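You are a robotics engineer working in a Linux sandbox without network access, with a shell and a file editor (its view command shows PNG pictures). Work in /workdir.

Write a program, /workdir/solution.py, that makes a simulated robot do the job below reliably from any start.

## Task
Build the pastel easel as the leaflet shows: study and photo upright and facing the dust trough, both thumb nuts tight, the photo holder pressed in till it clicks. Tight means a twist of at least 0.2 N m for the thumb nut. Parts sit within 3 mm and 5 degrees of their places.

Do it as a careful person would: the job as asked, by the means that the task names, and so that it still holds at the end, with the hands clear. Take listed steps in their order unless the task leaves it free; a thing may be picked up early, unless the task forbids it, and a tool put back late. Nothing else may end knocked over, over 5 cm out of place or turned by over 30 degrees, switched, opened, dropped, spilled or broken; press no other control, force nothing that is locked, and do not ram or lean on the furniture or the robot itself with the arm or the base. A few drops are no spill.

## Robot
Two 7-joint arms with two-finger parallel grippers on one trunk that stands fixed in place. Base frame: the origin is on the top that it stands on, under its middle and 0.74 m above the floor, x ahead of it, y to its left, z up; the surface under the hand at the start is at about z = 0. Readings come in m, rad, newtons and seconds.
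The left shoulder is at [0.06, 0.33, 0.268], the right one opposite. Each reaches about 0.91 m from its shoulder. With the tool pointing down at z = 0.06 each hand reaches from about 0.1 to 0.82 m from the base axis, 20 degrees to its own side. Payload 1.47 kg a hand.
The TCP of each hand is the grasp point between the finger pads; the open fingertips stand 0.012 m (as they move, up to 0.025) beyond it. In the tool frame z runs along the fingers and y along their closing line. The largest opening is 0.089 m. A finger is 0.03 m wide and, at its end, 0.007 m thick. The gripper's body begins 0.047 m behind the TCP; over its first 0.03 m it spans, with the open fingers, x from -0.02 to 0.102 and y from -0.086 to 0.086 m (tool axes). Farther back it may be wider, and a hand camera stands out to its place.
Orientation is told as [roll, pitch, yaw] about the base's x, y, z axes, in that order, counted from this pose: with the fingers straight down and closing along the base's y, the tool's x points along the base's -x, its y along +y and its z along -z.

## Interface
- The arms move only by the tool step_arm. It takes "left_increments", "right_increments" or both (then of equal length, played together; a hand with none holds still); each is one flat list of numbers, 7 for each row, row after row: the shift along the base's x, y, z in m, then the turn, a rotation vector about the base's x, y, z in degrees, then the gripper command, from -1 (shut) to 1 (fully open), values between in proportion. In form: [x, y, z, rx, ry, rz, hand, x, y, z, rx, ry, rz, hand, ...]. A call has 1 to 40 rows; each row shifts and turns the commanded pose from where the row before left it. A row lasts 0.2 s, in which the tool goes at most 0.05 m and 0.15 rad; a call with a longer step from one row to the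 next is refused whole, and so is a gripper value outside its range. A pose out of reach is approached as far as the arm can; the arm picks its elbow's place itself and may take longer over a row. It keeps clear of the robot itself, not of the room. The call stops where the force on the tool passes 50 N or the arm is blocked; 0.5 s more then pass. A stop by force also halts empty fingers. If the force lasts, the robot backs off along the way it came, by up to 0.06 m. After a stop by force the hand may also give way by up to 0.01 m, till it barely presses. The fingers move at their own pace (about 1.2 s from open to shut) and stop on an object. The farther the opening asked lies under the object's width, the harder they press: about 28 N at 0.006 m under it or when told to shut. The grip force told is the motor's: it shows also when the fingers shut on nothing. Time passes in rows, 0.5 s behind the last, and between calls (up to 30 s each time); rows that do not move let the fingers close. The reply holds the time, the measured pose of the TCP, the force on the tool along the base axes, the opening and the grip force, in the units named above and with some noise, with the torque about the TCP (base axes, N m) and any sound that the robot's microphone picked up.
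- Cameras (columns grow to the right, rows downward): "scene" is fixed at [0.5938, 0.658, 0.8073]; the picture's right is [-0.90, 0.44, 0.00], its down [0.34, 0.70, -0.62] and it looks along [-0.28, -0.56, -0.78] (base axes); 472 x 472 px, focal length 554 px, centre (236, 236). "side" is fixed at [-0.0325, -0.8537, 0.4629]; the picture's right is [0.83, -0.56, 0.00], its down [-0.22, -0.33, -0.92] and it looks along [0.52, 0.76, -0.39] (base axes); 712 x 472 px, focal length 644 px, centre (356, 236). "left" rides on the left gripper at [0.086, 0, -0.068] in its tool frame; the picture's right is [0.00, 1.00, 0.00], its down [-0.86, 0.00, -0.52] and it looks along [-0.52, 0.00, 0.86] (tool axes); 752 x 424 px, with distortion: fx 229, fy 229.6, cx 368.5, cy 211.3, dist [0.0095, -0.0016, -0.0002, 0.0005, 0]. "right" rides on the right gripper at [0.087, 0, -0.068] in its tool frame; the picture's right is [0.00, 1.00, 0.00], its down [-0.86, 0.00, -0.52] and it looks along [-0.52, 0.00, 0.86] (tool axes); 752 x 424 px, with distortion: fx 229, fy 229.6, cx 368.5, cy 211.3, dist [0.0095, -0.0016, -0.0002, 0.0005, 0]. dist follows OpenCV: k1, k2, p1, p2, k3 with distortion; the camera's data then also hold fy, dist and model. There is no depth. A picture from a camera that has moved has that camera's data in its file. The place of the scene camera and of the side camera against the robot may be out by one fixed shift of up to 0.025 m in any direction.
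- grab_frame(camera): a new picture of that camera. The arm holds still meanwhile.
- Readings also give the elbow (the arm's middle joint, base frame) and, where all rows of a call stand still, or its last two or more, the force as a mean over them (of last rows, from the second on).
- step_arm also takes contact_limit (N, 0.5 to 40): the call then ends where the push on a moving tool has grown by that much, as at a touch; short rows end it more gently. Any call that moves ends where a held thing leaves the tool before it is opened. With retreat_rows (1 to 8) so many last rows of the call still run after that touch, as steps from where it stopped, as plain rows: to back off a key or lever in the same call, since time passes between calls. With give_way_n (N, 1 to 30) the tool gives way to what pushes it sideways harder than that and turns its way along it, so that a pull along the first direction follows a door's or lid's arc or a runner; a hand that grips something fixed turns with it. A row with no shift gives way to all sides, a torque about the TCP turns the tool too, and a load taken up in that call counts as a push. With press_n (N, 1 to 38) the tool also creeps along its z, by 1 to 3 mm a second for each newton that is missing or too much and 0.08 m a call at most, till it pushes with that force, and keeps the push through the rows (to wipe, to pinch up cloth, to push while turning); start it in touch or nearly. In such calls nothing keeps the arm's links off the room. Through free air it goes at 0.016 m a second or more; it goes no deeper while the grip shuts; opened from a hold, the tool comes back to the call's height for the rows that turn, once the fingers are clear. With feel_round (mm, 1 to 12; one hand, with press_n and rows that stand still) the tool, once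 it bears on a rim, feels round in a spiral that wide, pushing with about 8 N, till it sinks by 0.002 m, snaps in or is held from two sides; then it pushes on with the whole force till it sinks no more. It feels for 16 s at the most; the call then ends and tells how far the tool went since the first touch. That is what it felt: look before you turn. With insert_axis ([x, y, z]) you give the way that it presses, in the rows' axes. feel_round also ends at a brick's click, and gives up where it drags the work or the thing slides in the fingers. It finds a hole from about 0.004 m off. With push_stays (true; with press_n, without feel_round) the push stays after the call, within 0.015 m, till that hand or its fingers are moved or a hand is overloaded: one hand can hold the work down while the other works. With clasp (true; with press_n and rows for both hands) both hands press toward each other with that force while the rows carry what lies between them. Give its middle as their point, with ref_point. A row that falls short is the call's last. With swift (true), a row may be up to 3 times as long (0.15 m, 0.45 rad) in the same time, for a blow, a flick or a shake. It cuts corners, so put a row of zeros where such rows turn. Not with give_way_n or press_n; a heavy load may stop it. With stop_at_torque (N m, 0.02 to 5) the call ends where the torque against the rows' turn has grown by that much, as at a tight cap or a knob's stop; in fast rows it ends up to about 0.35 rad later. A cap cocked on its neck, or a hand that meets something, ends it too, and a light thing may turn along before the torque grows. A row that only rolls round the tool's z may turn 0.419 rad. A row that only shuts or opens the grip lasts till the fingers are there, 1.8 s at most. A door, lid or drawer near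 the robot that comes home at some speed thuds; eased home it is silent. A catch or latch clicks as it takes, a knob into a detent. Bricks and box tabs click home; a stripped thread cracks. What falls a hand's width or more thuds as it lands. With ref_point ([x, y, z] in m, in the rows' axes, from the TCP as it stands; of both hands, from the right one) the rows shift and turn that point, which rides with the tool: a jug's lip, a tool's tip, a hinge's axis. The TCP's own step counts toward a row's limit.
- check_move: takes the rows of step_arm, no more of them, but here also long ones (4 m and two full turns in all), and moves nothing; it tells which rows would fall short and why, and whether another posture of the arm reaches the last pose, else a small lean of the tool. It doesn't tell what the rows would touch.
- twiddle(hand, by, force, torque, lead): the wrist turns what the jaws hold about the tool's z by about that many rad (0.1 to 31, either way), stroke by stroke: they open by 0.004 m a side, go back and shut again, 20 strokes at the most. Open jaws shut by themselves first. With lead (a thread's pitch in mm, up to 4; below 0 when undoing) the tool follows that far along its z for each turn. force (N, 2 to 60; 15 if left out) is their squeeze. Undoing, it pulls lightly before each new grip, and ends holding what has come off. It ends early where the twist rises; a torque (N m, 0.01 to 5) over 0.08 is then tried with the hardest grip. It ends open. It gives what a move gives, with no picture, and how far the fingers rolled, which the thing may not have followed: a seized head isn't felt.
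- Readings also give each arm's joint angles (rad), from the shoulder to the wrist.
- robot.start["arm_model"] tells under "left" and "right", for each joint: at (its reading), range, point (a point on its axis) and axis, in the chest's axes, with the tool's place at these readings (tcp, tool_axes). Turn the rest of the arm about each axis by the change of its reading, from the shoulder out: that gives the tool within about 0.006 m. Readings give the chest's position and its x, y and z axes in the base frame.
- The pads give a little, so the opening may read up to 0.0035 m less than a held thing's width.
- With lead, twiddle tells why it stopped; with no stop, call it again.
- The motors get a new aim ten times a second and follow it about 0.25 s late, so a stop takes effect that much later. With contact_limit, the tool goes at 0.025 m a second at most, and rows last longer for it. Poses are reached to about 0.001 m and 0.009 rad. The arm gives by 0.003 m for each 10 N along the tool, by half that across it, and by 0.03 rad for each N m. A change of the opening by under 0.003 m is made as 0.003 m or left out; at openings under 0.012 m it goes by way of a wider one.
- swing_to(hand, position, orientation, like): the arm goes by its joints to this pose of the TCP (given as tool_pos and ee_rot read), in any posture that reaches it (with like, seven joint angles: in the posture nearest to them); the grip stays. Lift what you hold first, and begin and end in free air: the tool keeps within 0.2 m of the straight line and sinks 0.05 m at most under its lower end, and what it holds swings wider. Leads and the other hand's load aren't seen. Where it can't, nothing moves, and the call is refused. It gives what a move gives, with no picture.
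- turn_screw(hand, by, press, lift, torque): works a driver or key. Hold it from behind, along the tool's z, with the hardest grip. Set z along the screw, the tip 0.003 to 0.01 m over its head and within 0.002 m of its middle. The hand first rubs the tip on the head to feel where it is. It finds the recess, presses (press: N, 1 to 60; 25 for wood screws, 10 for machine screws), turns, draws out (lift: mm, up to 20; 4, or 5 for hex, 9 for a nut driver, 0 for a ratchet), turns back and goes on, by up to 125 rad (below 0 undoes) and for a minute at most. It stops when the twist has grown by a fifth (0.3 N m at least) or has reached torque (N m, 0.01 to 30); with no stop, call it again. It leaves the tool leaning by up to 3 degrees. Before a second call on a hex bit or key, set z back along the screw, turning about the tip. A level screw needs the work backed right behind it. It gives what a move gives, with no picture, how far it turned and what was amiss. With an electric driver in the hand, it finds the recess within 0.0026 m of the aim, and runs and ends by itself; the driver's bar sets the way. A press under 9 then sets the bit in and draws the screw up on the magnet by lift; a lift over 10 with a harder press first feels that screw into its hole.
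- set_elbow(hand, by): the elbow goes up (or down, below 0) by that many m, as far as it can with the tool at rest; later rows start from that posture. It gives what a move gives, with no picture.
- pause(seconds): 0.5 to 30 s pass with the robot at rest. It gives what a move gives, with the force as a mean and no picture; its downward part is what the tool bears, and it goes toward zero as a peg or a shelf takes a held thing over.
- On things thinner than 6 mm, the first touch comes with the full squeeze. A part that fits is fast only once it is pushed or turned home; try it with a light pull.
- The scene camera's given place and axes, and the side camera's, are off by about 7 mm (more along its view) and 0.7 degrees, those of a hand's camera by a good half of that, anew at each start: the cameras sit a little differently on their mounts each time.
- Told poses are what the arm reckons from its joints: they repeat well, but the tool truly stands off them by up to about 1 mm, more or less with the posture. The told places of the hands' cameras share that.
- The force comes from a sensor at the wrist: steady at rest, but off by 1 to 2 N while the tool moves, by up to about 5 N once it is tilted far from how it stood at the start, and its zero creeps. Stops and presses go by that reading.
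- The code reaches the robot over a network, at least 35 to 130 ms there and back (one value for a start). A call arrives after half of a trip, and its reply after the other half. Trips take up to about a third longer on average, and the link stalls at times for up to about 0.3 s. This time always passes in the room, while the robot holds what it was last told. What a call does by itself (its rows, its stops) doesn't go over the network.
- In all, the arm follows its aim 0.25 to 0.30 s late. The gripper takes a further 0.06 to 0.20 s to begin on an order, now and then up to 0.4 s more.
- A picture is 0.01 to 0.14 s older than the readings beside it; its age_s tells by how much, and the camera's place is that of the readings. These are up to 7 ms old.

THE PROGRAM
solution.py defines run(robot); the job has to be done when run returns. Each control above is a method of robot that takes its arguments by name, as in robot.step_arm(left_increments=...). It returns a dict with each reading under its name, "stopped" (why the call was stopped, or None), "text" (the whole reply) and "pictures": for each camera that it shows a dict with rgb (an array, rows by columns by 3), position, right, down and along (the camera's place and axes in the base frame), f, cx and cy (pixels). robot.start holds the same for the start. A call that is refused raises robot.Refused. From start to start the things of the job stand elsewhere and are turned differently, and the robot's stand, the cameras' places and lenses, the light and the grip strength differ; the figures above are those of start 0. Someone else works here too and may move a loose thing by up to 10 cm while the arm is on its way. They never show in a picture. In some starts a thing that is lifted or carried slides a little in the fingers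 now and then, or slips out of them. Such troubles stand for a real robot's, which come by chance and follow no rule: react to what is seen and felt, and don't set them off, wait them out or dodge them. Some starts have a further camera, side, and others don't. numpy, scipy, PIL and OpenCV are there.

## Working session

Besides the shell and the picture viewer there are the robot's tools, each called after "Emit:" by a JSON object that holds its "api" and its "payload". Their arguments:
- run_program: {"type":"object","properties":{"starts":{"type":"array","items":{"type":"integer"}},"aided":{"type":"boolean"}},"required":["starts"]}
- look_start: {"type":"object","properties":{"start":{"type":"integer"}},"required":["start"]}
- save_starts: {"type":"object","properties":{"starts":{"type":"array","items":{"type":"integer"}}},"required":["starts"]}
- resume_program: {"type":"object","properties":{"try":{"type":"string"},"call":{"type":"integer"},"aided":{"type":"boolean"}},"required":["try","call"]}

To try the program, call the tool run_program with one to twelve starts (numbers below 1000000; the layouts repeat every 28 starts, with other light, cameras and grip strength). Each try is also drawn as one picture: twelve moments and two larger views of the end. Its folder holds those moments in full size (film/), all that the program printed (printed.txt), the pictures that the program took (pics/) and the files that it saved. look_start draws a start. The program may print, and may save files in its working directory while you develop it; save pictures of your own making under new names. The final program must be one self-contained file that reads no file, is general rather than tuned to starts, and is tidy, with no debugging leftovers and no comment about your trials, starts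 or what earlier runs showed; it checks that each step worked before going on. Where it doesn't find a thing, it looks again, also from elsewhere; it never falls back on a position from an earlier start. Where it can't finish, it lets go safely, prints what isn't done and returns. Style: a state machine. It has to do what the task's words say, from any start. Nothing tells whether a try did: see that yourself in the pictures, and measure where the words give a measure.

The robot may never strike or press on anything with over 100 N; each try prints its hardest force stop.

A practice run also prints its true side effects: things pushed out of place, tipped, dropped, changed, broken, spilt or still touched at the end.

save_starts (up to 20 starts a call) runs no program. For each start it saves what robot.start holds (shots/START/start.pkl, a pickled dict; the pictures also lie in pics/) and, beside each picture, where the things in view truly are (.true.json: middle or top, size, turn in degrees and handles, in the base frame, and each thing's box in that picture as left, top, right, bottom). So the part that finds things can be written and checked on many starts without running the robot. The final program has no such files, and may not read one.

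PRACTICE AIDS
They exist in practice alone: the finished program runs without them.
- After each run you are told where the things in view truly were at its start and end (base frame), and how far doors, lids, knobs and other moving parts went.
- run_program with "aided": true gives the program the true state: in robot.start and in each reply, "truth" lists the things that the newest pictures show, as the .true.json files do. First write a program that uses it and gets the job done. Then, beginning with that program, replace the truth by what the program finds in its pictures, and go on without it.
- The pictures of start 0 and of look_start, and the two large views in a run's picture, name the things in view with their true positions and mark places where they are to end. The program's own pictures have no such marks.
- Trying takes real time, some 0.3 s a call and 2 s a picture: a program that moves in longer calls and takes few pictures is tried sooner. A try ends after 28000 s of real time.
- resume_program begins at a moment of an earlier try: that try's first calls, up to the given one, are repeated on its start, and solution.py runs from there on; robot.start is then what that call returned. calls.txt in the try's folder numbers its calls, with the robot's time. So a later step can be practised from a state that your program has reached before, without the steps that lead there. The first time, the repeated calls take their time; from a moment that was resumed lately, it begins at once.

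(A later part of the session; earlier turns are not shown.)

```bash
cd /workdir && cat src/c_fit.py src/e_arm.py
```

```text
# ---------------------------------------------------------------- seeing: fitting shapes to pictures

def grain(rgb):
    """For each pixel: how clearly an edge runs through it, as a vector at twice the angle of its normal."""
    light = rgb.mean(-1, keepdims=True)
    layers = np.concatenate([light, rgb - light], -1)
    gx, gy = (cv2.Sobel(layers, cv2.CV_32F, *order) / 8 / (light + 15) for order in ((1, 0), (0, 1)))
    xx, xy, yy = (np.einsum('ijk,ijk->ij', a, b) for a, b in ((gx, gx), (gx, gy), (gy, gy)))
    return cv2.GaussianBlur(np.stack([xx - yy, 2 * xy], -1) / (xx + yy + 0.025 ** 2)[..., None], (0, 0), 1.0)


class View:
    """A picture from a hand's camera, with the tool's pose and the camera's supposed pose on the tool."""

    def __init__(self, picture, tool, gap, eye, mount):
        self.rgb = np.asarray(picture['rgb'], np.float32)
        self.soft = cv2.GaussianBlur(self.rgb, (0, 0), 0.6)
        self.focal = np.array([picture['f'], picture.get('fy', picture['f'])], float)
        self.centre = np.array([picture['cx'], picture['cy']], float)
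        self.dist = np.array(picture.get('dist', np.zeros(5)), float)
        self.tool, self.gap, self.told, self.mount = tool, gap, tool @ eye, mount

    @property
    def camera(self):
        return self.told @ twist(self.mount.offset)

    def grain(self):
        return grain(self.soft)

    def pixels(self, q):
        """Pixels of points given in the camera's frame."""
        xy = np.clip(q[..., :2] / np.maximum(q[..., 2:], 1e-3), -2.2, 2.2)
        x, y = xy[..., 0], xy[..., 1]
        k1, k2, p1, p2, k3 = self.dist
        r2 = x * x + y * y
        s = 1 + r2 * (k1 + r2 * (k2 + r2 * k3))
        bent = np.stack([x * s + 2 * p1 * x * y + p2 * (r2 + 2 * x * x),
                         y * s + p1 * (r2 + 2 * y * y) + 2 * p2 * x * y], -1)
        return bent * self.focal + self.centre

    def project(self, points):
        return self.pixels(apply(inv(self.camera), points))

    def shows(self, points, others=()):
        """Which points lie in the picture and are hidden neither by the fingers nor by the others."""
        camera = self.camera
        q = apply(inv(camera), points)
        uv = self.pixels(q)
        height, width = self.rgb.shape[:2]
        ok = (q[:, 2] > 0.02) & (uv > 4).all(1) & (uv[:, 0] < width - 5) & (uv[:, 1] < height - 5)
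        screens = [(o.shape, o.world(self), 0.5 * MM) for o in others] + [(finger_shape(round(self.gap / MM)), self.tool, 0.0)]
        for shape, where, grow in screens:
            if ok.any():
                back = inv(where)
                ok[ok] = ~shape.hides(apply(back, points[ok]), apply(back, camera[:3, 3]), grow)
        return ok

    def sample(self, uv, image=None):
        uv = np.asarray(uv, np.float32)
        flat = uv.reshape(-1, uv.shape[-2], 2)
        image = self.soft if image is None else image
        out = cv2.remap(image, flat, None, cv2.INTER_LINEAR, borderMode=cv2.BORDER_REPLICATE)
        return out.reshape(uv.shape[:-1] + image.shape[2:])


class Freedom:
    """How far something may lie off its supposed pose (mm and degrees, on the axes of the frame about),
    and how far it was found to."""

    def __init__(self, spread, about=np.eye(4)):
        self.spread = np.array(spread, float) * ([MM] * 3 + [DEG] * 3)
        self.about = about
        self.offset = np.zeros(6)


class Body:
    """A shape at a supposed pose: in the base frame or, for a thing in the hand, in the tool's frame.
    Bodies that share a freedom move as one; a body with none stays where it is."""

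    def __init__(self, shape, where, *freedoms, held=False):
        self.shape, self.prior, self.freedoms, self.held = shape, where, freedoms, held
        self.tally = np.zeros((1, 2))

    @property
    def support(self):
        """The share of its visible edges that the last fit found."""
        return self.tally[:, 0].sum() / max(self.tally[:, 1].sum(), 1)

    @property
    def seen(self):
        """Whether the last fit found it."""
        return self.support > CLEAR_SUPPORT.get(self.shape, 0.5) and self.tally[:, 1].sum() > 8

    @property
    def gone(self):
        """Whether the last view of the last fit shows that it is not there."""
        found, visible = self.tally[-1]
        return found < 0.7 * CLEAR_SUPPORT.get(self.shape, 0.5) * (visible - 8)

    @property
    def evidence(self):
        """For each view of the last fit: how much speaks for the body or, below zero, against it."""
        return self.tally[:, 0] - LEAST_SUPPORT * self.tally[:, 1]

    @property
    def pose(self):
        where = self.prior
        for freedom in self.freedoms:
            where = freedom.about @ twist(freedom.offset) @ inv(freedom.about) @ where
        return rigid(where)

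    def world(self, view):
        return view.tool @ self.pose if self.held else self.pose


def loose(shape, where, spread, *shared):
    """A body that may shift and turn about its middle, on axes that are set upright."""
    return Body(shape, where, Freedom(spread, level(where @ shift(*shape.middle))), *shared)


def visible_edges(body, view, others):
    """The body's edge samples that the view shows well: points (own frame), normals in the picture,
    and which way the picture must darken along the normal (0 where it may go either way)."""
    where, camera = body.world(view), view.camera
    eye = apply(inv(where), camera[:3, 3])
    rows = body.shape.outline(eye)
    rows = rows[~body.shape.hides(rows[:, 0], eye, -0.02 * MM)]
    rows = rows[view.shows(apply(where, rows[:, 0]), [o for o in others if o is not body])]
    to_camera = inv(camera) @ where
    points = rows[:, 0]
    uv = view.pixels(apply(to_camera, points))
    ways = view.pixels(apply(to_camera, points[:, None] + rows[:, 1:] * [[MM], [1], [1], [MM]])) - uv[:, None]
    normal = unit(ways[:, 0, ::-1] * [1, -1])
    across = (ways[:, 1:] * normal[:, None]).sum(-1)
    keep = np.linalg.norm(ways[:, 0], axis=1) > 0.12
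    for face, other in ((2, 3), (3, 2)):
        seen = ((eye - points) * rows[:, other]).sum(1) < 0
        keep &= ~(seen & (np.abs(across[:, face - 2]) < 1.6) & (np.abs(across[:, face - 2]) > 0.4))
    return points[keep], normal[keep], np.sign(across[keep, 2])


def edge_profiles(view, uv, normal, dark, reach):
    """How strongly the colour changes across each sample, in half pixels along its normal: as it is, and
    against the brightness there."""
    steps = np.arange(-2 * reach - 2, 2 * reach + 3) * 0.5
    tangent = normal[:, ::-1] * [1, -1]
    colours = sum(view.sample(uv[:, None] + side * tangent[:, None] + steps[:, None] * normal[:, None])
                  for side in (-0.8, 0, 0.8)) / 3
    change = colours[:, 2:] - colours[:, :-2]
    light = change.mean(-1)
    strength = np.sqrt(light ** 2 + 3 * change.var(-1))
    strength = np.where(light * dark[:, None] > 0, 0.3 * strength, strength)
    return strength, strength / (colours[:, 1:-1].mean(-1) + 15)


def find_edges(view, uv, normal, dark, reach):
    """For each sample: how far along its normal the picture's edge lies (pixels), and how clear it is."""
    strength, contrast = edge_profiles(view, uv, normal, dark, reach)
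    left, mid, right = strength[:, :-2], strength[:, 1:-1], strength[:, 2:]
    steps = np.arange(-2 * reach, 2 * reach + 1) * 0.5
    clear = contrast[:, 1:-1] ** 2 / (contrast[:, 1:-1] ** 2 + 0.035 ** 2) * ((mid >= left) & (mid > right))
    best = (clear * contrast[:, 1:-1] ** 0.25 * np.exp(-0.5 * (steps / (0.7 * reach)) ** 2)).argmax(1)
    at = np.arange(len(uv)), best
    fine = 0.5 * (left[at] - right[at]) / np.minimum(left[at] - 2 * mid[at] + right[at], -1e-6)
    return steps[best] + 0.5 * np.clip(fine, -0.5, 0.5), clear[at]


def fit(bodies, views, others=(), reaches=(5, 4, 3, 2, 2, 2), calibrate=False):
    """Moves the bodies (and, to calibrate, the cameras' mounts) till their edges lie on those of the
    pictures. Each body is left with a tally, view by view, of its edges that were found and that were visible."""
    free = list({id(f): f for b in bodies for f in b.freedoms}.values())
    if calibrate:
        free += list({id(v.mount): v.mount for v in views}.values())
    column = {id(f): 6 * i for i, f in enumerate(free)}
    slack = np.zeros((len(views), 3))
    spread = np.concatenate([f.spread for f in free] + [np.full(slack.size, ARM_ERROR if len(views) > 1 else 1e-6)])
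    scene = list(bodies) + list(others)
    for step, reach in enumerate(reaches):
        if step % 3 == 0:
            samples = [(b, k, visible_edges(b, v, scene)) for b in bodies for k, v in enumerate(views)]
        normal_matrix = np.diag(spread ** -2.0)
        gradient = -np.concatenate([f.offset for f in free] + [slack.ravel()]) / spread ** 2
        for body in bodies:
            body.tally = np.zeros((len(views), 2))
        for body, k, (points, normal, dark) in samples:
            view = views[k]
            if len(points) < 3:
                continue
            camera = view.camera
            world = apply(body.world(view), points)
            q = apply(inv(camera), world + (0 if body.held else slack[k]))
            miss, clear = find_edges(view, view.pixels(q), normal, dark, reach)
            body.tally[k] = (clear * np.exp(-0.5 * (miss / 0.9) ** 2)).sum(), len(points)
            n = normal * view.focal
            by_camera = np.column_stack([n, -(n * q[:, :2]).sum(1) / q[:, 2]]) / q[:, 2:]
            by_world = by_camera @ camera[:3, :3].T
            rows = np.zeros((len(points), len(spread)))
            for freedom in body.freedoms:
                about = view.tool @ freedom.about if body.held else freedom.about
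                by_own = by_world @ about[:3, :3]
                arm = apply(inv(about), world) - freedom.offset[:3]
                rows[:, column[id(freedom)]:][:, :6] = np.hstack([by_own, np.cross(arm, by_own)])
            if calibrate:
                rows[:, column[id(view.mount)]:][:, :6] = -np.hstack([by_camera, np.cross(q, by_camera)])
            if not body.held:
                rows[:, 6 * len(free) + 3 * k:][:, :3] = by_world
            weight = clear / (1 + (miss / (0.25 * reach)) ** 2) / EDGE_ERROR ** 2
            normal_matrix += rows.T @ (rows * weight[:, None])
            gradient += rows.T @ (weight * miss)
        change = np.linalg.solve(normal_matrix, gradient)
        for f in free:
            f.offset = f.offset + change[column[id(f)]:][:6]
        slack += change[6 * len(free):].reshape(-1, 3)


def doubled(normal):
    return np.stack([normal[..., 0] ** 2 - normal[..., 1] ** 2, 2 * normal[..., 0] * normal[..., 1]], -1)


def scan(body, view, poses, others=()):
    """How well the picture's edges suit a body at each of many poses near its own; the edges that run
    along the picture's rows count as much as those along its columns."""
    points, normal, _ = visible_edges(body, view, others)
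    if len(points) < 3:
        return np.zeros(len(poses))
    across = np.abs(normal[:, 1]) > 0.7
    weight = 0.5 / np.maximum(np.where(across, across.sum(), (~across).sum()), 4)
    to_camera = inv(view.camera) @ (view.tool @ poses if body.held else poses)
    uv = view.pixels(points @ to_camera[:, :3, :3].transpose(0, 2, 1) + to_camera[:, None, :3, 3])
    grain = np.concatenate([view.sample(part, view.grain) for part in np.array_split(uv, 1 + len(uv) // 20000)])
    return (grain * doubled(normal)).sum(-1) @ weight


def slides(about, across, down, turns):
    """All the ways to shift (mm) and turn (degrees) in the x-z plane of a frame: as numbers and as poses."""
    amounts = np.stack(np.meshgrid(across, down, turns), -1).reshape(-1, 3)
    moves = np.tile(np.eye(4), (len(amounts), 1, 1))
    moves[:, :3, :3] = Rotation.from_rotvec(amounts[:, 2:] * Y * DEG).as_matrix()
    moves[:, (0, 2), 3] = amounts[:, :2] * MM
    return amounts, about @ moves @ inv(about)


# ---------------------------------------------------------------- the arms

ELBOW, FOREARM, WRIST = 3, 4, 5
EASY_POSTURE = [0.0, -0.44, 0.0, 1.82, 0.0, 1.76, 0.0]


class Setback(Exception):
    """A step did not go as it should."""


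class NoWay(Setback):
    """An arm cannot get to where it is wanted."""


class Lost(Setback):
    """A thing is not where it was thought to be."""


def hand_pose(position, yaw, lean=(0, 0, 0)):
    """A tool pose: fingers down, turned by yaw, then leant by a rotation vector."""
    return shift(*position) @ turn(lean, 1) @ turn(Z, yaw) @ DOWN


class Chain:
    """An arm's joints, to foresee its posture along a way."""

    def __init__(self, model, chest):
        self.zero, self.limits = np.array(model['at']), np.array(model['range'])
        self.points = apply(chest, model['point'])
        self.axes = unit(np.array(model['axis']) @ chest[:3, :3].T)
        self.tool = chest @ pose(Rotation.from_matrix(np.array(model['tool_axes']).T).as_matrix(), model['tcp'])
        self.shoulder = self.points[0]

    def forward(self, joints):
        """The tool's pose, and a point and the axis of each joint."""
        rot, pos = np.eye(3), np.zeros(3)
        points, axes = np.empty((7, 3)), np.empty((7, 3))
        for k, (point, axis, angle) in enumerate(zip(self.points, self.axes, joints - self.zero)):
            points[k], axes[k] = rot @ point + pos, rot @ axis
            rot = rot @ cv2.Rodrigues(axis * angle)[0]
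            pos = points[k] - rot @ point
        return pose(rot, pos) @ self.tool, points, axes

    def follow(self, joints, way):
        """The joint angles at each pose of a way, moving them as little as may be; None if out of reach."""
        out = []
        for goal in way:
            for _ in range(12):
                tool, points, axes = self.forward(joints)
                miss = np.concatenate([goal[:3, 3] - tool[:3, 3], cv2.Rodrigues(goal[:3, :3] @ tool[:3, :3].T)[0][:, 0]])
                if norm(miss[:3]) < 2 * MM and norm(miss[3:]) < 0.01:
                    break
                jacobian = np.vstack([np.cross(axes, tool[:3, 3] - points).T, axes.T])
                for _ in range(2):
                    change = jacobian.T @ np.linalg.solve(jacobian @ jacobian.T + 1e-4 * np.eye(6), miss)
                    if joints[ELBOW] < self.limits[ELBOW, 1] or change[ELBOW] < 0:
                        break
                    jacobian[:, ELBOW] = 0
                joints = joints + change * min(1.0, 0.4 / np.abs(change).max())
                joints[ELBOW] = min(joints[ELBOW], self.limits[ELBOW, 1])
            else:
                return None
            if self.leeway(joints) < 0:
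                return None
            out.append(joints)
        return out

    def leeway(self, joints):
        """The least angle left to a joint's end; the elbow may fold up fully."""
        left = np.minimum(joints - self.limits[:, 0], self.limits[:, 1] - joints)
        left[ELBOW] = joints[ELBOW] - self.limits[ELBOW, 0] - 0.2
        return float(left.min())

    def forearm(self, joints):
        """Middles of the balls that hold the wrist and the forearm."""
        _, points, axes = self.forward(joints)
        return points[4] + np.arange(7)[:, None] * 0.05 * axes[4] * np.sign((points[3] - points[4]) @ axes[4])

    def cramp(self, joints):
        """A cost for a posture near the joints' ends, or with the wrist bent backward or close to the shoulder."""
        wrist = self.forearm(joints)[0] - self.shoulder
        return (3 * max(0, 1 - self.leeway(joints) / 0.5) + max(0, 0.14 - norm(wrist[:2])) / 0.015
                + max(0, -joints[WRIST]))

    def polar(self, tool):
        """A pose as bearing and distance from the shoulder, height, yaw and lean."""
        x, y, _ = tool[:3, 3] - self.shoulder
        lean = unit(np.cross(-Z, tool[:3, 2])) * math.acos(np.clip(-tool[2, 2], -1, 1))
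        yaw = heading(turn(lean, -1) @ tool @ DOWN)
        return np.array([math.atan2(y, x), math.hypot(x, y), tool[2, 3], yaw, lean[0], lean[1]])

    def arcs(self, start, goal):
        """Ways round the shoulder from start to goal: the wrist turns the short way or the long way,
        and evenly or while the hand bows out from the trunk."""
        a, b = self.polar(start), self.polar(goal)
        short = wrap(b[3] - b[0] - a[3] + a[0])
        for bow, wrist in itertools.product((0, 0.12), (short, short - math.copysign(2 * math.pi, short))):
            b[3] = a[3] + b[0] - a[0] + wrist
            d = np.abs(b - a)
            count = 1 + int(max(math.hypot(d[0] * max(a[1], b[1]), d[1]) / 0.03, (d[3] + norm(d[4:])) / 0.14))
            arc = [hand_pose((self.shoulder[0] + r * math.cos(bearing), self.shoulder[1] + r * math.sin(bearing), z),
                             yaw, (lx, ly, 0)) for bearing, r, z, yaw, lx, ly in np.linspace(a, b, count + 1)]
            out = np.arange(0, bow, 0.03)
            yield [shift(x) @ start for x in out] + [shift(bow) @ p for p in arc] + [shift(x) @ goal for x in out[::-1]]


class Arm:
    """One arm with its hand and camera."""

    def __init__(self, rig, side):
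        self.rig, self.side = rig, side
        self.sign = 1 if side == 'left' else -1
        start = rig.reading
        chest = pose(np.array(start['chest axes']).T, start['chest position'])
        self.chain = Chain(rig.robot.start['arm_model'][side], chest)
        picture = start['pictures'][side]
        axes = Rotation.from_matrix(np.array([picture['right'], picture['down'], picture['along']]).T).as_matrix()
        self.eye = inv(self.pose) @ pose(axes, picture['position'])
        self.mount = Freedom((5, 5, 5, 0.6, 0.6, 0.6))
        self.grip = 1.0
        self.load = None
        self.aim = self.pose

    def read(self, name):
        return np.array(self.rig.reading[f'{self.side}_{name}'], float)

    @property
    def pose(self):
        return pose(Rotation.from_euler('xyz', self.read('ee_rot')).as_matrix(), self.read('tool_pos')) @ DOWN

    @property
    def gap(self):
        return float(self.read('finger_gap'))

    @property
    def joints(self):
        return self.read('joint angles')

    @property
    def force(self):
        return self.read('ft_force')

    def rows(self, way, pace, still):
        """The rows of step_arm that lead along a way of poses, at pace m a row at most."""
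        rows, here = [], self.aim
        for goal in way:
            distance, angle = apart(goal, here)
            count = max(1, math.ceil(max(distance / pace, angle / 0.145) - 1e-6))
            step = np.concatenate([goal[:3, 3] - here[:3, 3], rotvec(goal @ inv(here)) / DEG]) / count
            rows += [[*map(float, step), self.grip]] * count
            here = goal
        return rows + [[0.0] * 6 + [self.grip]] * still

    def move(self, *way, pace=0.045, still=1, **options):
        """Goes along a way; returns why it was stopped, or None. The rows count from the commanded pose,
        which the readings scatter about, so it is kept as the aim."""
        rows, start, stopped = self.rows(way, pace, still), self.aim, None
        for k in range(0, len(rows), 40):
            flat = [x for row in rows[k:k + 40] for x in row]
            stopped = stopped or self.rig.call('step_arm', **{f'{self.side}_increments': flat}, **options)['stopped']
        self.aim = (start, *way)[-1]
        if stopped:
            line = unit(self.aim[:3, 3] - start[:3, 3])
            self.aim = pose(self.aim[:3, :3], start[:3, 3] + line * ((self.pose[:3, 3] - start[:3, 3]) @ line))
            self.aim = self.aim if self.near(self.aim, 2 * MM) else self.pose
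        elif self.near(self.aim, 2 * MM):
            self.aim = between(self.aim, self.pose, 0.15)
        if self.load and self.grip == -1 and not self.holds():
            raise Setback(f'the {self.load.name} has left the fingers')
        return stopped

    def go(self, *way, **options):
        """A move that has to get through; an arm that lags gets time, and then one correction."""
        stopped = self.move(*way, **options)
        if not stopped and not self.near(way[-1], 3 * MM):
            self.move(still=4)
            self.aim = self.pose
            stopped = self.move(way[-1], **options)
        if stopped or not self.near(way[-1], 4 * MM):
            self.aim = self.pose
            raise Setback(stopped or 'the arm fell short')

    def try_to(self, goal, **options):
        """Goes as far toward a pose as the arm gets."""
        self.move(goal, still=2, **options)
        if not self.near(goal, 3 * MM):
            self.aim = self.pose

    def near(self, goal, tolerance):
        distance, angle = apart(goal, self.pose)
        return distance < tolerance and angle < 10 * tolerance

    def holds(self):
        return bool(self.load) and self.gap > self.load.width - max(1.2 * MM, 0.2 * self.load.width)

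    def raise_elbow(self):
        """Long turns of the wrist let the elbow sink sideways; this sets it up again."""
        if abs(self.joints[FOREARM]) > 0.3:
            self.rig.call('set_elbow', hand=self.side, by=0.3)
            self.aim = self.pose

    def swing(self, goal):
        """Goes by the joints to a pose, in the easy posture."""
        angles = Rotation.from_matrix((goal @ DOWN)[:3, :3]).as_euler('xyz')
        self.rig.call('swing_to', hand=self.side, position=goal[:3, 3].tolist(), orientation=angles.tolist(), like=EASY_POSTURE)
        self.aim = self.pose

    def can_follow(self, way):
        """Asks the robot whether it can go along a way."""
        picks = np.unique(np.linspace(0, len(way) - 1, min(len(way), 40)).round().astype(int))
        rows, here = [], self.aim
        for goal in (way[k] for k in picks):
            rows += [*map(float, goal[:3, 3] - here[:3, 3]), *map(float, rotvec(goal @ inv(here)) / DEG), self.grip]
            here = goal
        return 'fall short' not in self.rig.robot.check_move(**{f'{self.side}_increments': rows})['text']

    def set_gap(self, gap):
        self.grip = float(np.clip(2 * gap / FULL_GAP - 1, -1, 1))
        self.move()

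    def look(self):
        picture = self.rig.robot.grab_frame(camera=self.side)['pictures'][self.side]
        return View(picture, self.pose, self.gap, self.eye, self.mount)


class Rig:
    """The robot, with its latest reading."""

    def __init__(self, robot):
        self.robot, self.reading = robot, robot.start
        self.clicked = False
        self.left, self.right = Arm(self, 'left'), Arm(self, 'right')
        self.arms = self.left, self.right

    def call(self, name, **arguments):
        self.reading = getattr(self.robot, name)(**arguments)
        self.clicked |= bool(re.search(r'heard.*(snap|click)', self.reading['text']))
        return self.reading

    def other(self, arm):
        return self.right if arm is self.left else self.left
```

```bash
cd /workdir && awk '/== PLAN trough/{p=1} /== PLAN fork 1/{p=0} p' runs/022_start8/log.txt | grep -v "^      .*\(post\|nut\|study\|ledge\|rail\|holder\|photo\)" | cut -c1-190 | head -150
```

```text
[1038] == PLAN trough call 426
[1038] plan trough 2.89 right 4 0
[1038] == APPROACH trough call 426
[1057]    pitch -1.09
[1057]   fit 72 
       trough  sup 0.64 n 191 [0.6  0.69] off [ 0.2  0.6  0.  -0.   0.  -0.1] err [-0.  -0.8  0. ] yaw 1.1 tilt 0.0/0
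[1057] == GRASP trough call 434
[1069] shut 0.0028 [-0.5  0.5  0.2] 25.5
[1072] == AIM trough call 440
[1081]    slide [-2.4  0.8  0. ] gain 0.00 of 0.73 
[1081]   fit 73 
      *trough  sup 0.62 n  50  off [-0.2 -0.3 -0.  -0.  -0.   0. ] err [-0.1  1.2  2.4] yaw -0.4 tilt 11.2/12
[1081]   fit 74 
       base    sup 0.83 n  76  off [ 0.4 -0.1  0.1 -0.1  0.   0.5] err [ 0.   0.1 -0.2] yaw 0.2 tilt 0.3/0 
[1084]    slide [-0.8  1.6 -2.5] gain 0.00 of 0.73 
[1084]   fit 75 
      *trough  sup 0.64 n  50  off [-0.  -0.3 -0.2 -0.   0.  -0. ] err [-0.4  0.9  2.9] yaw -0.9 tilt 11.2/12
[1084]   fit 76 
       base    sup 0.81 n  52  off [-0.3  0.2  0.2 -0.  -0.   0.1] err [ 0.4 -0.1 -0. ] yaw 0.3 tilt 0.3/0 
[1084] == INSERT trough call 446
[1086]    aim 0.0 0.0 [0.4 1.4 7.9] [ 0.1  0.1 -0.2] [-0.5  0.3 -0.3] [-0.04 -0.03 -0.01] 0.0028
[1087]    touch [0.6 1.2 6.6] [ 0.1 -0.  -0.2] [-0.2  0.2  0.2] [-0.09 -0.05 -0.01] 0.0028
[1088]    slide [-0.8  2.4 -1.5] gain 0.01 of 0.75 
[1090]    aim -1.3 0.0 [1.1 2.2 7.8] [0.1 0.3 0.2] [-0.7  0.5 -0.3] [-0.06 -0.03 -0.02] 0.0028
[1091]    touch [1.  2.  7.5] [0.1 0.3 0.2] [-0.5  0.4 -0.4] [-0.05 -0.04 -0.01] 0.0028
[1092]    slide [-0.8  2.4 -1.5] gain 0.01 of 0.76 
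[1093]    aim 1.3 0.0 [-1.2  1.8  7.2] [0.1 0.2 0.2] [-0.3  0.2 -0.1] [-0.03 -0.02  0.  ] 0.0028
[1094]    touch [-1.2  1.8  7.3] [0.1 0.3 0.2] [-0.4  0.2 -0.4] [-0.03 -0.01  0.  ] 0.0028
[1095]    slide [-1.6  2.4  2.5] gain 0.01 of 0.77 
[1097]    aim -0.7 1.1 [0.1 0.2 7.3] [0.1 0.3 0.2] [-0.2  0.1 -0.5] [-0.02  0.    0.  ] 0.0028
[1098]    touch [0.1 0.3 7.3] [0.1 0.3 0.2] [-0.5  0.2 -0.3] [-0.04 -0.04  0.  ] 0.0028
[1099]    slide [-1.6  2.4  2.5] gain 0.00 of 0.76 
[1100]    aim -0.7 -1.1 [0.1 2.5 7.1] [0.1 0.3 0.2] [-0.4  0.4 -0.2] [-0.07 -0.02  0.  ] 0.0028
[1102]    touch [0.1 2.5 7.1] [0.1 0.3 0.2] [-0.4  0.2 -0.4] [-0.02 -0.01 -0.01] 0.0028
[1102]    slide [-1.6  2.4  2.5] gain 0.00 of 0.77 
[1104]    aim 0.6 1.1 [-0.5  0.5  8.6] [-0.2 -0.3 -0.2] [-0.4  0.5 -0.4] [-0.07 -0.01 -0.01] 0.0028
[1105]    touch [-0.4  0.2  5.9] [-0.1 -0.4 -0.2] [-0.8  0.3  0.7] [-0.11 -0.1  -0.03] 0.0028
[1106]    slide [-1.6  2.4  2.5] gain 0.01 of 0.76 
[1108]    aim 0.6 -1.1 [-0.2  2.8  8.1] [-0.2 -0.3 -0.2] [-0.5  0.2 -0.5] [-0.03 -0.04  0.  ] 0.0028
[1109]    touch [-0.2  2.4  5.5] [-0.2 -0.4 -0.2] [-0.5  0.5 -0.3] [-0.07 -0.03 -0.01] 0.0028
[1110]    slide [-1.6  2.4  2.5] gain 0.01 of 0.76 
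[1110] SETBACK INSERT the trough does not go in
[1110] == RECOVER trough call 474
[1121] == PUT_BACK trough call 476
[1131]    touch [ 348.3 -118.    20.7] [  -5.2  -13.6 -136.6] [-0.4  0.6 -0.2] [-0.07 -0.06  0.01] 0.0028
[1134] == APPROACH trough call 481
[1143]    pitch -2.02
[1143]   fit 77 
       trough  sup 0.64 n 190 [0.6  0.69] off [-0.  -0.2 -0.2 -0.   0.  -0.2] err [ 0.   0.7 -1.4] yaw 0.0 tilt 2.0/0
[1143] == GRASP trough call 487
[1155] shut 0.0028 [-0.4  0.5  0.6] 25.0
[1157] == AIM trough call 493
[1167]    slide [-1.6  0.8 -1. ] gain 0.00 of 0.75 
[1167]   fit 78 
      *trough  sup 0.64 n  50  off [ 0.4 -0.4  0.1 -0.  -0.1 -0.1] err [-0.1  0.6  3. ] yaw -0.8 tilt 11.0/11
[1167]   fit 79 
       base    sup 0.87 n  76  off [ 0.1  0.  -0.3 -0.  -0.   0. ] err [ 0.3 -0.1 -0.3] yaw 0.3 tilt 0.2/0 
[1170]    slide [-1.6  0.8 -0.5] gain 0.00 of 0.73 
[1170]   fit 80 
      *trough  sup 0.70 n  50  off [ 0.6 -0.4  0.  -0.  -0.  -0.1] err [0.2 0.2 2.4] yaw -0.8 tilt 11.0/11
[1170]   fit 81 
       base    sup 0.86 n  50  off [-0.1  0.3  0.6  0.  -0.   0. ] err [ 0.4 -0.4  0.3] yaw 0.4 tilt 0.2/0 
[1170] == INSERT trough call 499
[1172]    aim 0.0 0.0 [-0.1  1.8  7.6] [-0.1 -0.  -0.2] [-0.4  0.3 -0.1] [-0.05 -0.02  0.  ] 0.0028
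[1173]    touch [-0.3  1.3  5.4] [-0.1 -0.1 -0.2] [-0.8  0.4  0.7] [-0.09 -0.1  -0.01] 0.0028
[1174]    slide [-0.8  2.4  2. ] gain 0.01 of 0.74 
[1176]    aim -2.1 1.2 [1.  1.1 8.6] [-0.1  0.1 -0.1] [-2.3  2.5 -0.3] [-0.08  0.03 -0.04] 0.0028
[1177]    touch [1.2 0.4 6.5] [-0.1  0.1 -0.1] [-0.7  1.1 -0.5] [-0.04  0.    0.02] 0.0028
[1178]    slide [-0.8  2.4  2. ] gain 0.01 of 0.76 
[1179]    aim -2.1 -1.2 [1.3 1.6 7.8] [-0.2  0.1 -0.3] [-2.9  1.9 -0.4] [ 0.01  0.08 -0.08] 0.0032
[1180]    touch [1.2 2.  7.7] [-0.1  0.2 -0.2] [-2.7  1.7  0. ] [-0.04  0.03 -0.1 ] 0.0028
[1181]    slide [-0.8  2.4  2. ] gain 0.01 of 0.76 
[1183]    aim -0.0 2.4 [ 0.7 -0.7  8.1] [-0.1 -0.1 -0. ] [-0.4  0.5 -0.4] [-0.07 -0.02  0.  ] 0.0028
[1184]    touch [ 0.9 -1.   5.3] [ 0.  -0.5 -0.1] [-0.3  0.3  0.1] [-0.09 -0.06 -0.01] 0.0028
[1185]    slide [-0.8  2.4  2. ] gain 0.01 of 0.77 
[1187]    aim -0.0 -2.4 [0.3 3.9 7.8] [-0.1 -0.1  0.4] [-0.6  0.2 -0.5] [-0.03 -0.05  0.  ] 0.0028
[1189]    touch [0.5 3.6 4.8] [ 0.  -0.3  0.3] [-0.3 -0.1  0.1] [-0.05 -0.07 -0.01] 0.0028
[1190]    slide [-0.8  2.4  2. ] gain 0.00 of 0.74 
[1191]    aim 2.1 1.2 [-1.8  0.7  8.4] [ 0.  -0.1  0.4] [-0.4  0.4 -0.4] [-0.05 -0.01  0.  ] 0.0028
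[1193]    touch [-1.4 -0.3  5.2] [-0.1 -0.3 -0.2] [-0.3  0.4 -0.4] [-0.06 -0.01  0.  ] 0.0028
[1194]    slide [-0.8  2.4  2. ] gain 0.01 of 0.76 
[1195]    aim 2.1 -1.2 [-1.5  2.2  7.4] [ 0.  -0.2 -0.1] [-0.5  0.2 -0.4] [-0.02 -0.05  0.  ] 0.0028
[1197]    touch [-1.4  2.   5.2] [-0.1 -0.3 -0.2] [-0.3  0.3 -0.3] [-0.05  0.    0.  ] 0.0028
[1198]    slide [-0.8  2.4  2. ] gain 0.00 of 0.75 
[1198] SETBACK INSERT the trough does not go in
[1198] == RECOVER trough call 527
[1209] == PUT_BACK trough call 529
[1219]    touch [ 349.5 -118.7   13.9] [  -3.   -12.4 -136.5] [-0.5  0.2 -0.6] [-0.02 -0.06  0.01] 0.0028
[1222] == APPROACH trough call 534
[1231]    pitch -2.6
[1231]   fit 82 
       trough  sup 0.70 n 165 [0.64 0.81] off [-0.3  0.1  0.2 -0.  -0.3  0.1] err [0.1 0.  0.1] yaw 0.2 tilt 2.3/0
[1231] == GRASP trough call 540
[1244] shut 0.0028 [-0.6  0.4  0.4] 25.0
[1246] == AIM trough call 546
[1255]    slide [-0.8  0.8 -5. ] gain 0.04 of 0.71 
[1255]   fit 83 
      *trough  sup 0.63 n  50  off [ 0.1 -0.4  0.  -0.   0.  -0.1] err [ 0.6 -0.  -0.3] yaw 0.6 tilt 11.4/11
[1255]   fit 84 
       base    sup 0.86 n  76  off [ 0.3 -0.  -0.6  0.  -0.1  0. ] err [ 0.1 -0.4 -0.3] yaw 0.4 tilt 0.2/0 
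[1258]    slide [-0.8  0.8 -4.5] gain 0.03 of 0.73 
[1258]   fit 85 
      *trough  sup 0.64 n  50  off [ 0.1 -0.4  0.  -0.   0.  -0.1] err [-0.1  0.4 -0.5] yaw 0.6 tilt 11.4/11
[1258]   fit 86 
       base    sup 0.87 n  51  off [-0.2  0.2  0.7 -0.  -0.   0. ] err [ 0.3 -0.6  0.4] yaw 0.4 tilt 0.1/0 
[1258] == INSERT trough call 552
[1260]    aim 0.0 0.0 [0.8 1.5 7.5] [-0.  -0.  -0.1] [-0.6  0.2 -0.3] [-0.03 -0.06  0.  ] 0.0028
[1262]    touch [0.2 0.8 2. ] [ 0.1  0.1 -0. ] [-0.6 -0.4  0.9] [ 0.06 -0.01  0.02] 0.0028
[1263]    slide [ 0.  -0.8 -8. ] gain 0.05 of 0.79 
[1265]    aim -2.8 0.0 [3.2 1.3 8.2] [-0. -0.  0.] [-0.6  0.3 -0.4] [-0.06 -0.05  0.  ] 0.0028
[1267]    touch [2.9 0.1 2. ] [-0.   0.1 -0.1] [-0.5  0.   0.8] [0.02 0.01 0.  ] 0.0028
[1268]    slide [ 0.  -0.8 -8. ] gain 0.04 of 0.79 
[1270]    aim -1.4 2.4 [ 1.3 -1.4  8.5] [-0. -0.  0.] [-0.4  0.3 -0.4] [-0.05 -0.02  0.  ] 0.0028
[1272]    touch [ 1.  -1.9  2.3] [-0.   0.2  0. ] [-0.5  0.   1.3] [0.02 0.   0.01] 0.0028
[1273]    slide [ 0.  -0.8 -7. ] gain 0.03 of 0.77 
[1274]    aim -1.4 -2.4 [1.7 3.5 7.3] [-0.  -0.   0.1] [-0.5 -0.1  0.2] [ 0.02 -0.02  0.  ] 0.0028
[1277]    touch [1.5 3.2 2. ] [-0.   0.1  0. ] [-0.3 -0.1  1. ] [0.   0.04 0.01] 0.0028
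[1278]    slide [ 0.  -1.6 -8.5] gain 0.02 of 0.74 
[1279]    aim 2.8 0.0 [-1.6  1.2  7.8] [-0.  -0.  -0.1] [ 1.  -0.9  0.2] [-0.02 -0.05 -0.03] 0.0028
[1280]    touch [-1.5  1.3  7.2] [-0.  -0.  -0.1] [ 0.2 -0.1 -0.4] [-0.09 -0.02  0.  ] 0.0028
[1281]    slide [ 0.   1.6 -5. ] gain 0.04 of 0.77 
[1283]    aim 1.4 2.4 [-1.8 -0.6  8.6] [-0.   0.1 -0.1] [-0.2  0.2 -0.4] [-0.02  0.01  0.01] 0.0028
[1284]    touch [-2.  -0.6  7.8] [-0.   0.1 -0.1] [ 0.1 -0.3  1. ] [0.02 0.09 0.02] 0.0028
[1285]    slide [ 0.  -0.8 -7.5] gain 0.02 of 0.75 
[1286]    aim 1.4 -2.4 [-1.1  3.6  7.4] [-0.  -0.  -0.1] [-0.5  0.   0. ] [ 0.   -0.03  0.  ] 0.0028
[1289]    touch [-1.3  3.   1.7] [-0.   0.1 -0. ] [-0.5 -0.4  0.7] [0.03 0.01 0.02] 0.0028
[1290]    slide [ 0.   0.8 -4.5] gain 0.01 of 0.74 
[1290] SETBACK INSERT the trough does not go in
[1290] == RECOVER trough call 580
[1301] == PUT_BACK trough call 582
[1312]    touch [ 350.3 -119.9    7.1] [  -2.3  -12.5 -136.6] [-0.3  0.3  0.6] [-0.05 -0.08  0.01] 0.0028
[1314] == APPROACH trough call 587
[1323]    pitch -1.26
[1323]   fit 87 
       trough  sup 0.72 n 163 [0.63 0.9 ] off [-0.2  0.  -0.2 -0.  -0.5  0.1] err [ 1.1 -0.1 -0.4] yaw 0.9 tilt 0.8/0
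[1323] == GRASP trough call 593
[1336] shut 0.0028 [-0.4  0.1  0.3] 25.4
[1338] == AIM trough call 599
[1348]    slide [-2.4  0.  -1.5] gain 0.00 of 0.73 
[1348]   fit 88 
      *trough  sup 0.66 n  50  off [-0.3 -0.4  0.2  0.  -0.1 -0.1] err [0.4 0.5 1.9] yaw -0.7 tilt 10.9/11
[1348]   fit 89 
       base    sup 0.86 n  77  off [-0.  -0.2 -0.3  0.  -0.   0. ] err [ 0.3 -0.4  0. ] yaw 0.5 tilt 0.1/0 
[1350]    slide [-2.4  0.  -1.5] gain 0.00 of 0.71 
[1350]   fit 90 
      *trough  sup 0.71 n  50  off [-0.2 -0.4 -0.1 -0.  -0.  -0.1] err [-0.1  1.2  2.4] yaw -0.7 tilt 10.8/11
[1350]   fit 91 
       base    sup 0.85 n  52  off [ 0.1  0.   0.3 -0.  -0.  -0. ] err [ 0.2 -0.4  0.4] yaw 0.5 tilt 0.1/0 
[1350] == INSERT trough call 605
[1352]    aim 0.0 0.0 [0.3 1.2 8.1] [-0.3  0.1 -0.2] [-0.4  0.1 -0.2] [-0.02 -0.02  0.01] 0.0028
```

```bash
cd /workdir && grep -h SETBACK runs/02[012]_start*/log.txt | sed 's/^\[[0-9]*\] //' | cut -c1-90 | sort | uniq -c | sort -rn | head -40; grep -c "trough does not go in" runs/02[012]_start*/log.txt | grep -v ":0"; cat showfit.py
```

```text
     41 SETBACK PRESS the holder does not click
     27 SETBACK TIGHTEN nut 2 is not tight on the rail
     25 SETBACK PLAN there is no way to hold the holder
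     16 SETBACK APPROACH the holder is not where it was
      9 SETBACK PLAN there is no way to hold the rail
      6 SETBACK TIGHTEN nut 1 is not tight on the rail
      6 SETBACK PLAN there is no way to hold the trough
      5 SETBACK INSERT the trough does not go in
      5 SETBACK INSERT the nut 2 does not go in
      4 SETBACK SEARCH the holder is not to be seen
      4 SETBACK GRASP stopped in row 15 (left hand): the force on the tool changed by as much as w
      3 SETBACK PLAN there is no way to hold the nut 2
      3 SETBACK GRASP stopped in row 16 (left hand): the force on the tool changed by as much as w
      2 SETBACK INSERT the ledge does not go in
      2 SETBACK INSERT the fork 1 does not go in
      2 SETBACK GRASP the trough has left the fingers
      2 SETBACK GRASP stopped in row 3 (left hand): the force on the tool changed by as much as wa
      2 SETBACK GAUGE the nut 2 has left the fingers
      2 SETBACK AIM the holder has left the fingers
      1 SETBACK SURVEY the stand is not to be seen
      1 SETBACK INSERT the study does not go in
      1 SETBACK INSERT the post 1 does not go in
      1 SETBACK INSERT the ledge jams
      1 SETBACK INSERT the fork 2 does not go in
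      1 SETBACK GRASP the trough is not between the fingers
      1 SETBACK GRASP the nut 2 has left the fingers
      1 SETBACK GRASP the holder is not between the fingers
      1 SETBACK GRASP stopped in row 32 (right hand): the force on the tool changed by as much as 
      1 SETBACK GRASP stopped in row 18 (right hand): the force on the tool changed by as much as 
      1 SETBACK GRASP stopped in row 12 (left hand): the force on the tool changed by as much as w
      1 SETBACK GRASP stopped in row 10 (right hand): the force on the tool changed by as much as 
      1 SETBACK GAUGE it found no way there; nothing moved
      1 SETBACK CHECK the trough is not in its place
      1 SETBACK CHECK the nut 2 is not in its place
      1 SETBACK APPROACH there is no way to the pose
      1 SETBACK APPROACH the nut 2 is not where it was
      1 SETBACK AIM the ledge has left the fingers
      1 SETBACK AIM the arm fell short
runs/021_start24/log.txt:1
runs/022_start8/log.txt:4
import sys
from dv import *
ims=[]
for a in sys.argv[1:]:
    r,s,n=a.split(':')
    tag,bs,where,views=loadfit(f'runs/{r}_start{s}/fits/{int(n):03d}.pkl')
    for v in views:
        bodies=[Body(SHAPES[t],b[1],held=b[2]) for t,b in zip(tag,bs)]
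        ims.append(draw(v,bodies,s=3 if len(bs)==1 else 1,crop=40 if len(bs)==1 else None))
sheet(ims,min(len(ims),2))
```

```bash
cd /workdir && for d in runs/02[012]_start*; do awk -v d=$d '/== INSERT trough/{p=1;n=0;s=""} /== (SETTLE|RELEASE|RECOVER)/{if(p)print d, s; p=0} p&&/touch|free/{gsub(/[\[\]]/," ");s=s" "$2":"$5}' $d/log.txt; done | cut -c6-150; grep -h "^\[.*plan trough" runs/02[012]_start*/log.txt | awk '{print $6}' | sort -n | uniq -c
```

```text
020_start12  free:-0.2 touch:-1.5
020_start13  touch:0.1 touch:-0.4
020_start14  touch:0.2 touch:0.1
020_start15  touch:4.7 touch:-1. touch:-0.8
020_start17  free:-1.5 touch:-1.7
021_start16  free:-0.8 touch:-1.5
021_start17  free:-0.8 touch:-1.2
021_start18  touch:-0.7 touch:-0.6
021_start19  free:-0.1 touch:-0.8
021_start21  touch:0.1 touch:-0.1
021_start22  touch:-0.5 touch:-0.5
021_start24  touch:4.2 touch:3.9 touch:4. touch:3.9 touch:4. touch:3.2 touch:3.8
021_start24  touch:5.6 touch:6. touch:6.3 free:-0.5 touch:-0.9
021_start25  touch:4. touch:4.2 touch:0.2 touch:-0.
021_start27  touch:-0.5 touch:-0.5
022_start0  free:-0.7 touch:-0.7
022_start1  touch:8.1 touch:8.1 touch:1.9 touch:1.6
022_start11  touch:4. touch:4. touch:-1.3 touch:-1.3
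022_start3  free:-0.7 touch:-0.7
022_start4  touch:5. touch:5.2 touch:6. free:0.5 touch:0.2
022_start6  free:-1.5 touch:-1.7
022_start8  touch:6.6 touch:7.5 touch:7.3 touch:7.3 touch:7.1 touch:5.9 touch:5.5
022_start8  touch:5.4 touch:6.5 touch:7.7 touch:5.3 touch:4.8 touch:5.2 touch:5.2
022_start8  touch:2. touch:2. touch:2.3 touch:2. touch:7.2 touch:7.8 touch:1.7
022_start8  touch:5.4 touch:4.7 touch:4.3 touch:6.8 touch:4.4 touch:4.8 touch:4.4
022_start8  free:-0.7 touch:-0.9
022_start9  free:-0.9 touch:-0.9
      3 0
      6 1
      2 4
      1 8
     12 12
      2 13
```

```bash
cd /workdir && grep -h "plan trough" runs/022_start8/log.txt runs/022_start1/log.txt; awk '/== PLAN trough/{p=1} /== PLAN fork 1/{p=0} p' runs/022_start8/log.txt | grep -v "^      .*\(post\|nut\|study\|ledge\|rail\|holder\|photo\)" | cut -c1-150 | tail -42 | head -32; python showfit.py 022:8:72 022:8:75
```

```text
[1038] plan trough 2.89 right 4 0
[1213] plan trough 2.32 right 12 1
[1370]    touch [0.8 2.1 4.4] [ 0.2 -0.2 -0.1] [-0.9  0.2  0. ] [-0.03 -0.05 -0.03] 0.0028
[1371]    slide [-1.6  1.6  1.5] gain 0.00 of 0.73 
[1372]    aim 0.6 1.1 [-0.2  1.1  7.4] [ 0.2 -0.2 -0.1] [-0.6  0.1 -0.3] [-0.02 -0.05 -0.01] 0.0028
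[1374]    touch [-0.2  0.3  4.8] [ 0.2 -0.2 -0.1] [-0.3  0.3 -0.1] [-0.04 -0.01  0.  ] 0.0028
[1375]    slide [-1.6  1.6  1.5] gain 0.00 of 0.75 
[1376]    aim 0.6 -1.1 [-0.1  2.4  7.4] [ 0.2 -0.2 -0.1] [-0.3 -0.3 -0.5] [ 0.04 -0.01  0.01] 0.0028
[1378]    touch [0.  1.8 4.4] [ 0.1 -0.2 -0.1] [-0.4  0.1 -0.3] [-0.01 -0.01  0.  ] 0.0028
[1379]    slide [-1.6  1.6  1.5] gain 0.00 of 0.73 
[1379] SETBACK INSERT the trough does not go in
[1379] == RECOVER trough call 633
[1390] == PUT_BACK trough call 635
[1401]    touch [ 350.9 -119.5   10.2] [  -4.5  -12.7 -135.7] [-0.8  0.3 -0.4] [-0.04 -0.12  0.01] 0.0028
[1403] == APPROACH trough call 640
[1412]    pitch -2.08
[1412]   fit 92 
       trough  sup 0.68 n 185 [0.66 0.71] off [-0.3 -0.  -0.6 -0.  -0.9  0.1] err [ 0.6 -0.2 -1.3] yaw 0.2 tilt 1.2/0
[1412] == GRASP trough call 646
[1425] shut 0.0028 [-0.9  0.1  0.3] 24.7
[1427] == AIM trough call 652
[1436]    slide [-0.8 -1.6 -4.5] gain 0.01 of 0.73 
[1436]   fit 93 
      *trough  sup 0.55 n  50  off [-0.5  0.  -0.   0.  -0.1 -0. ] err [-0.5 -0.6 -0.9] yaw 0.4 tilt 11.3/11
[1436]   fit 94 
       base    sup 0.85 n  76  off [ 0.  -0.2 -0.1  0.  -0.  -0. ] err [ 0.2 -0.3  0.3] yaw 0.4 tilt 0.2/0 
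[1439]    slide [-0.8 -0.8 -3.5] gain 0.02 of 0.75 
[1439]   fit 95 
      *trough  sup 0.59 n  50  off [-0.4 -0.2 -0.3 -0.  -0.1 -0.2] err [-0.1 -0.2 -1.5] yaw 0.6 tilt 11.3/11
[1439]   fit 96 
       base    sup 0.88 n  51  off [-0.1 -0.1  0.1 -0.  -0.  -0. ] err [ 0.3 -0.1  0.4] yaw 0.4 tilt 0.2/0 
[1439] == INSERT trough call 658
[1441]    aim 0.0 0.0 [-0.2  1.4  8.2] [0.2 0.1 0.1] [-0.5  0.   0. ] [ 0.   -0.03  0.  ] 0.0028
[1443]    free [-0.6 -0.3 -0.7] [0.2 0.1 0.1] [-0.7  0.1  0.2] [-0.01 -0.05 -0.01] 0.0028
```

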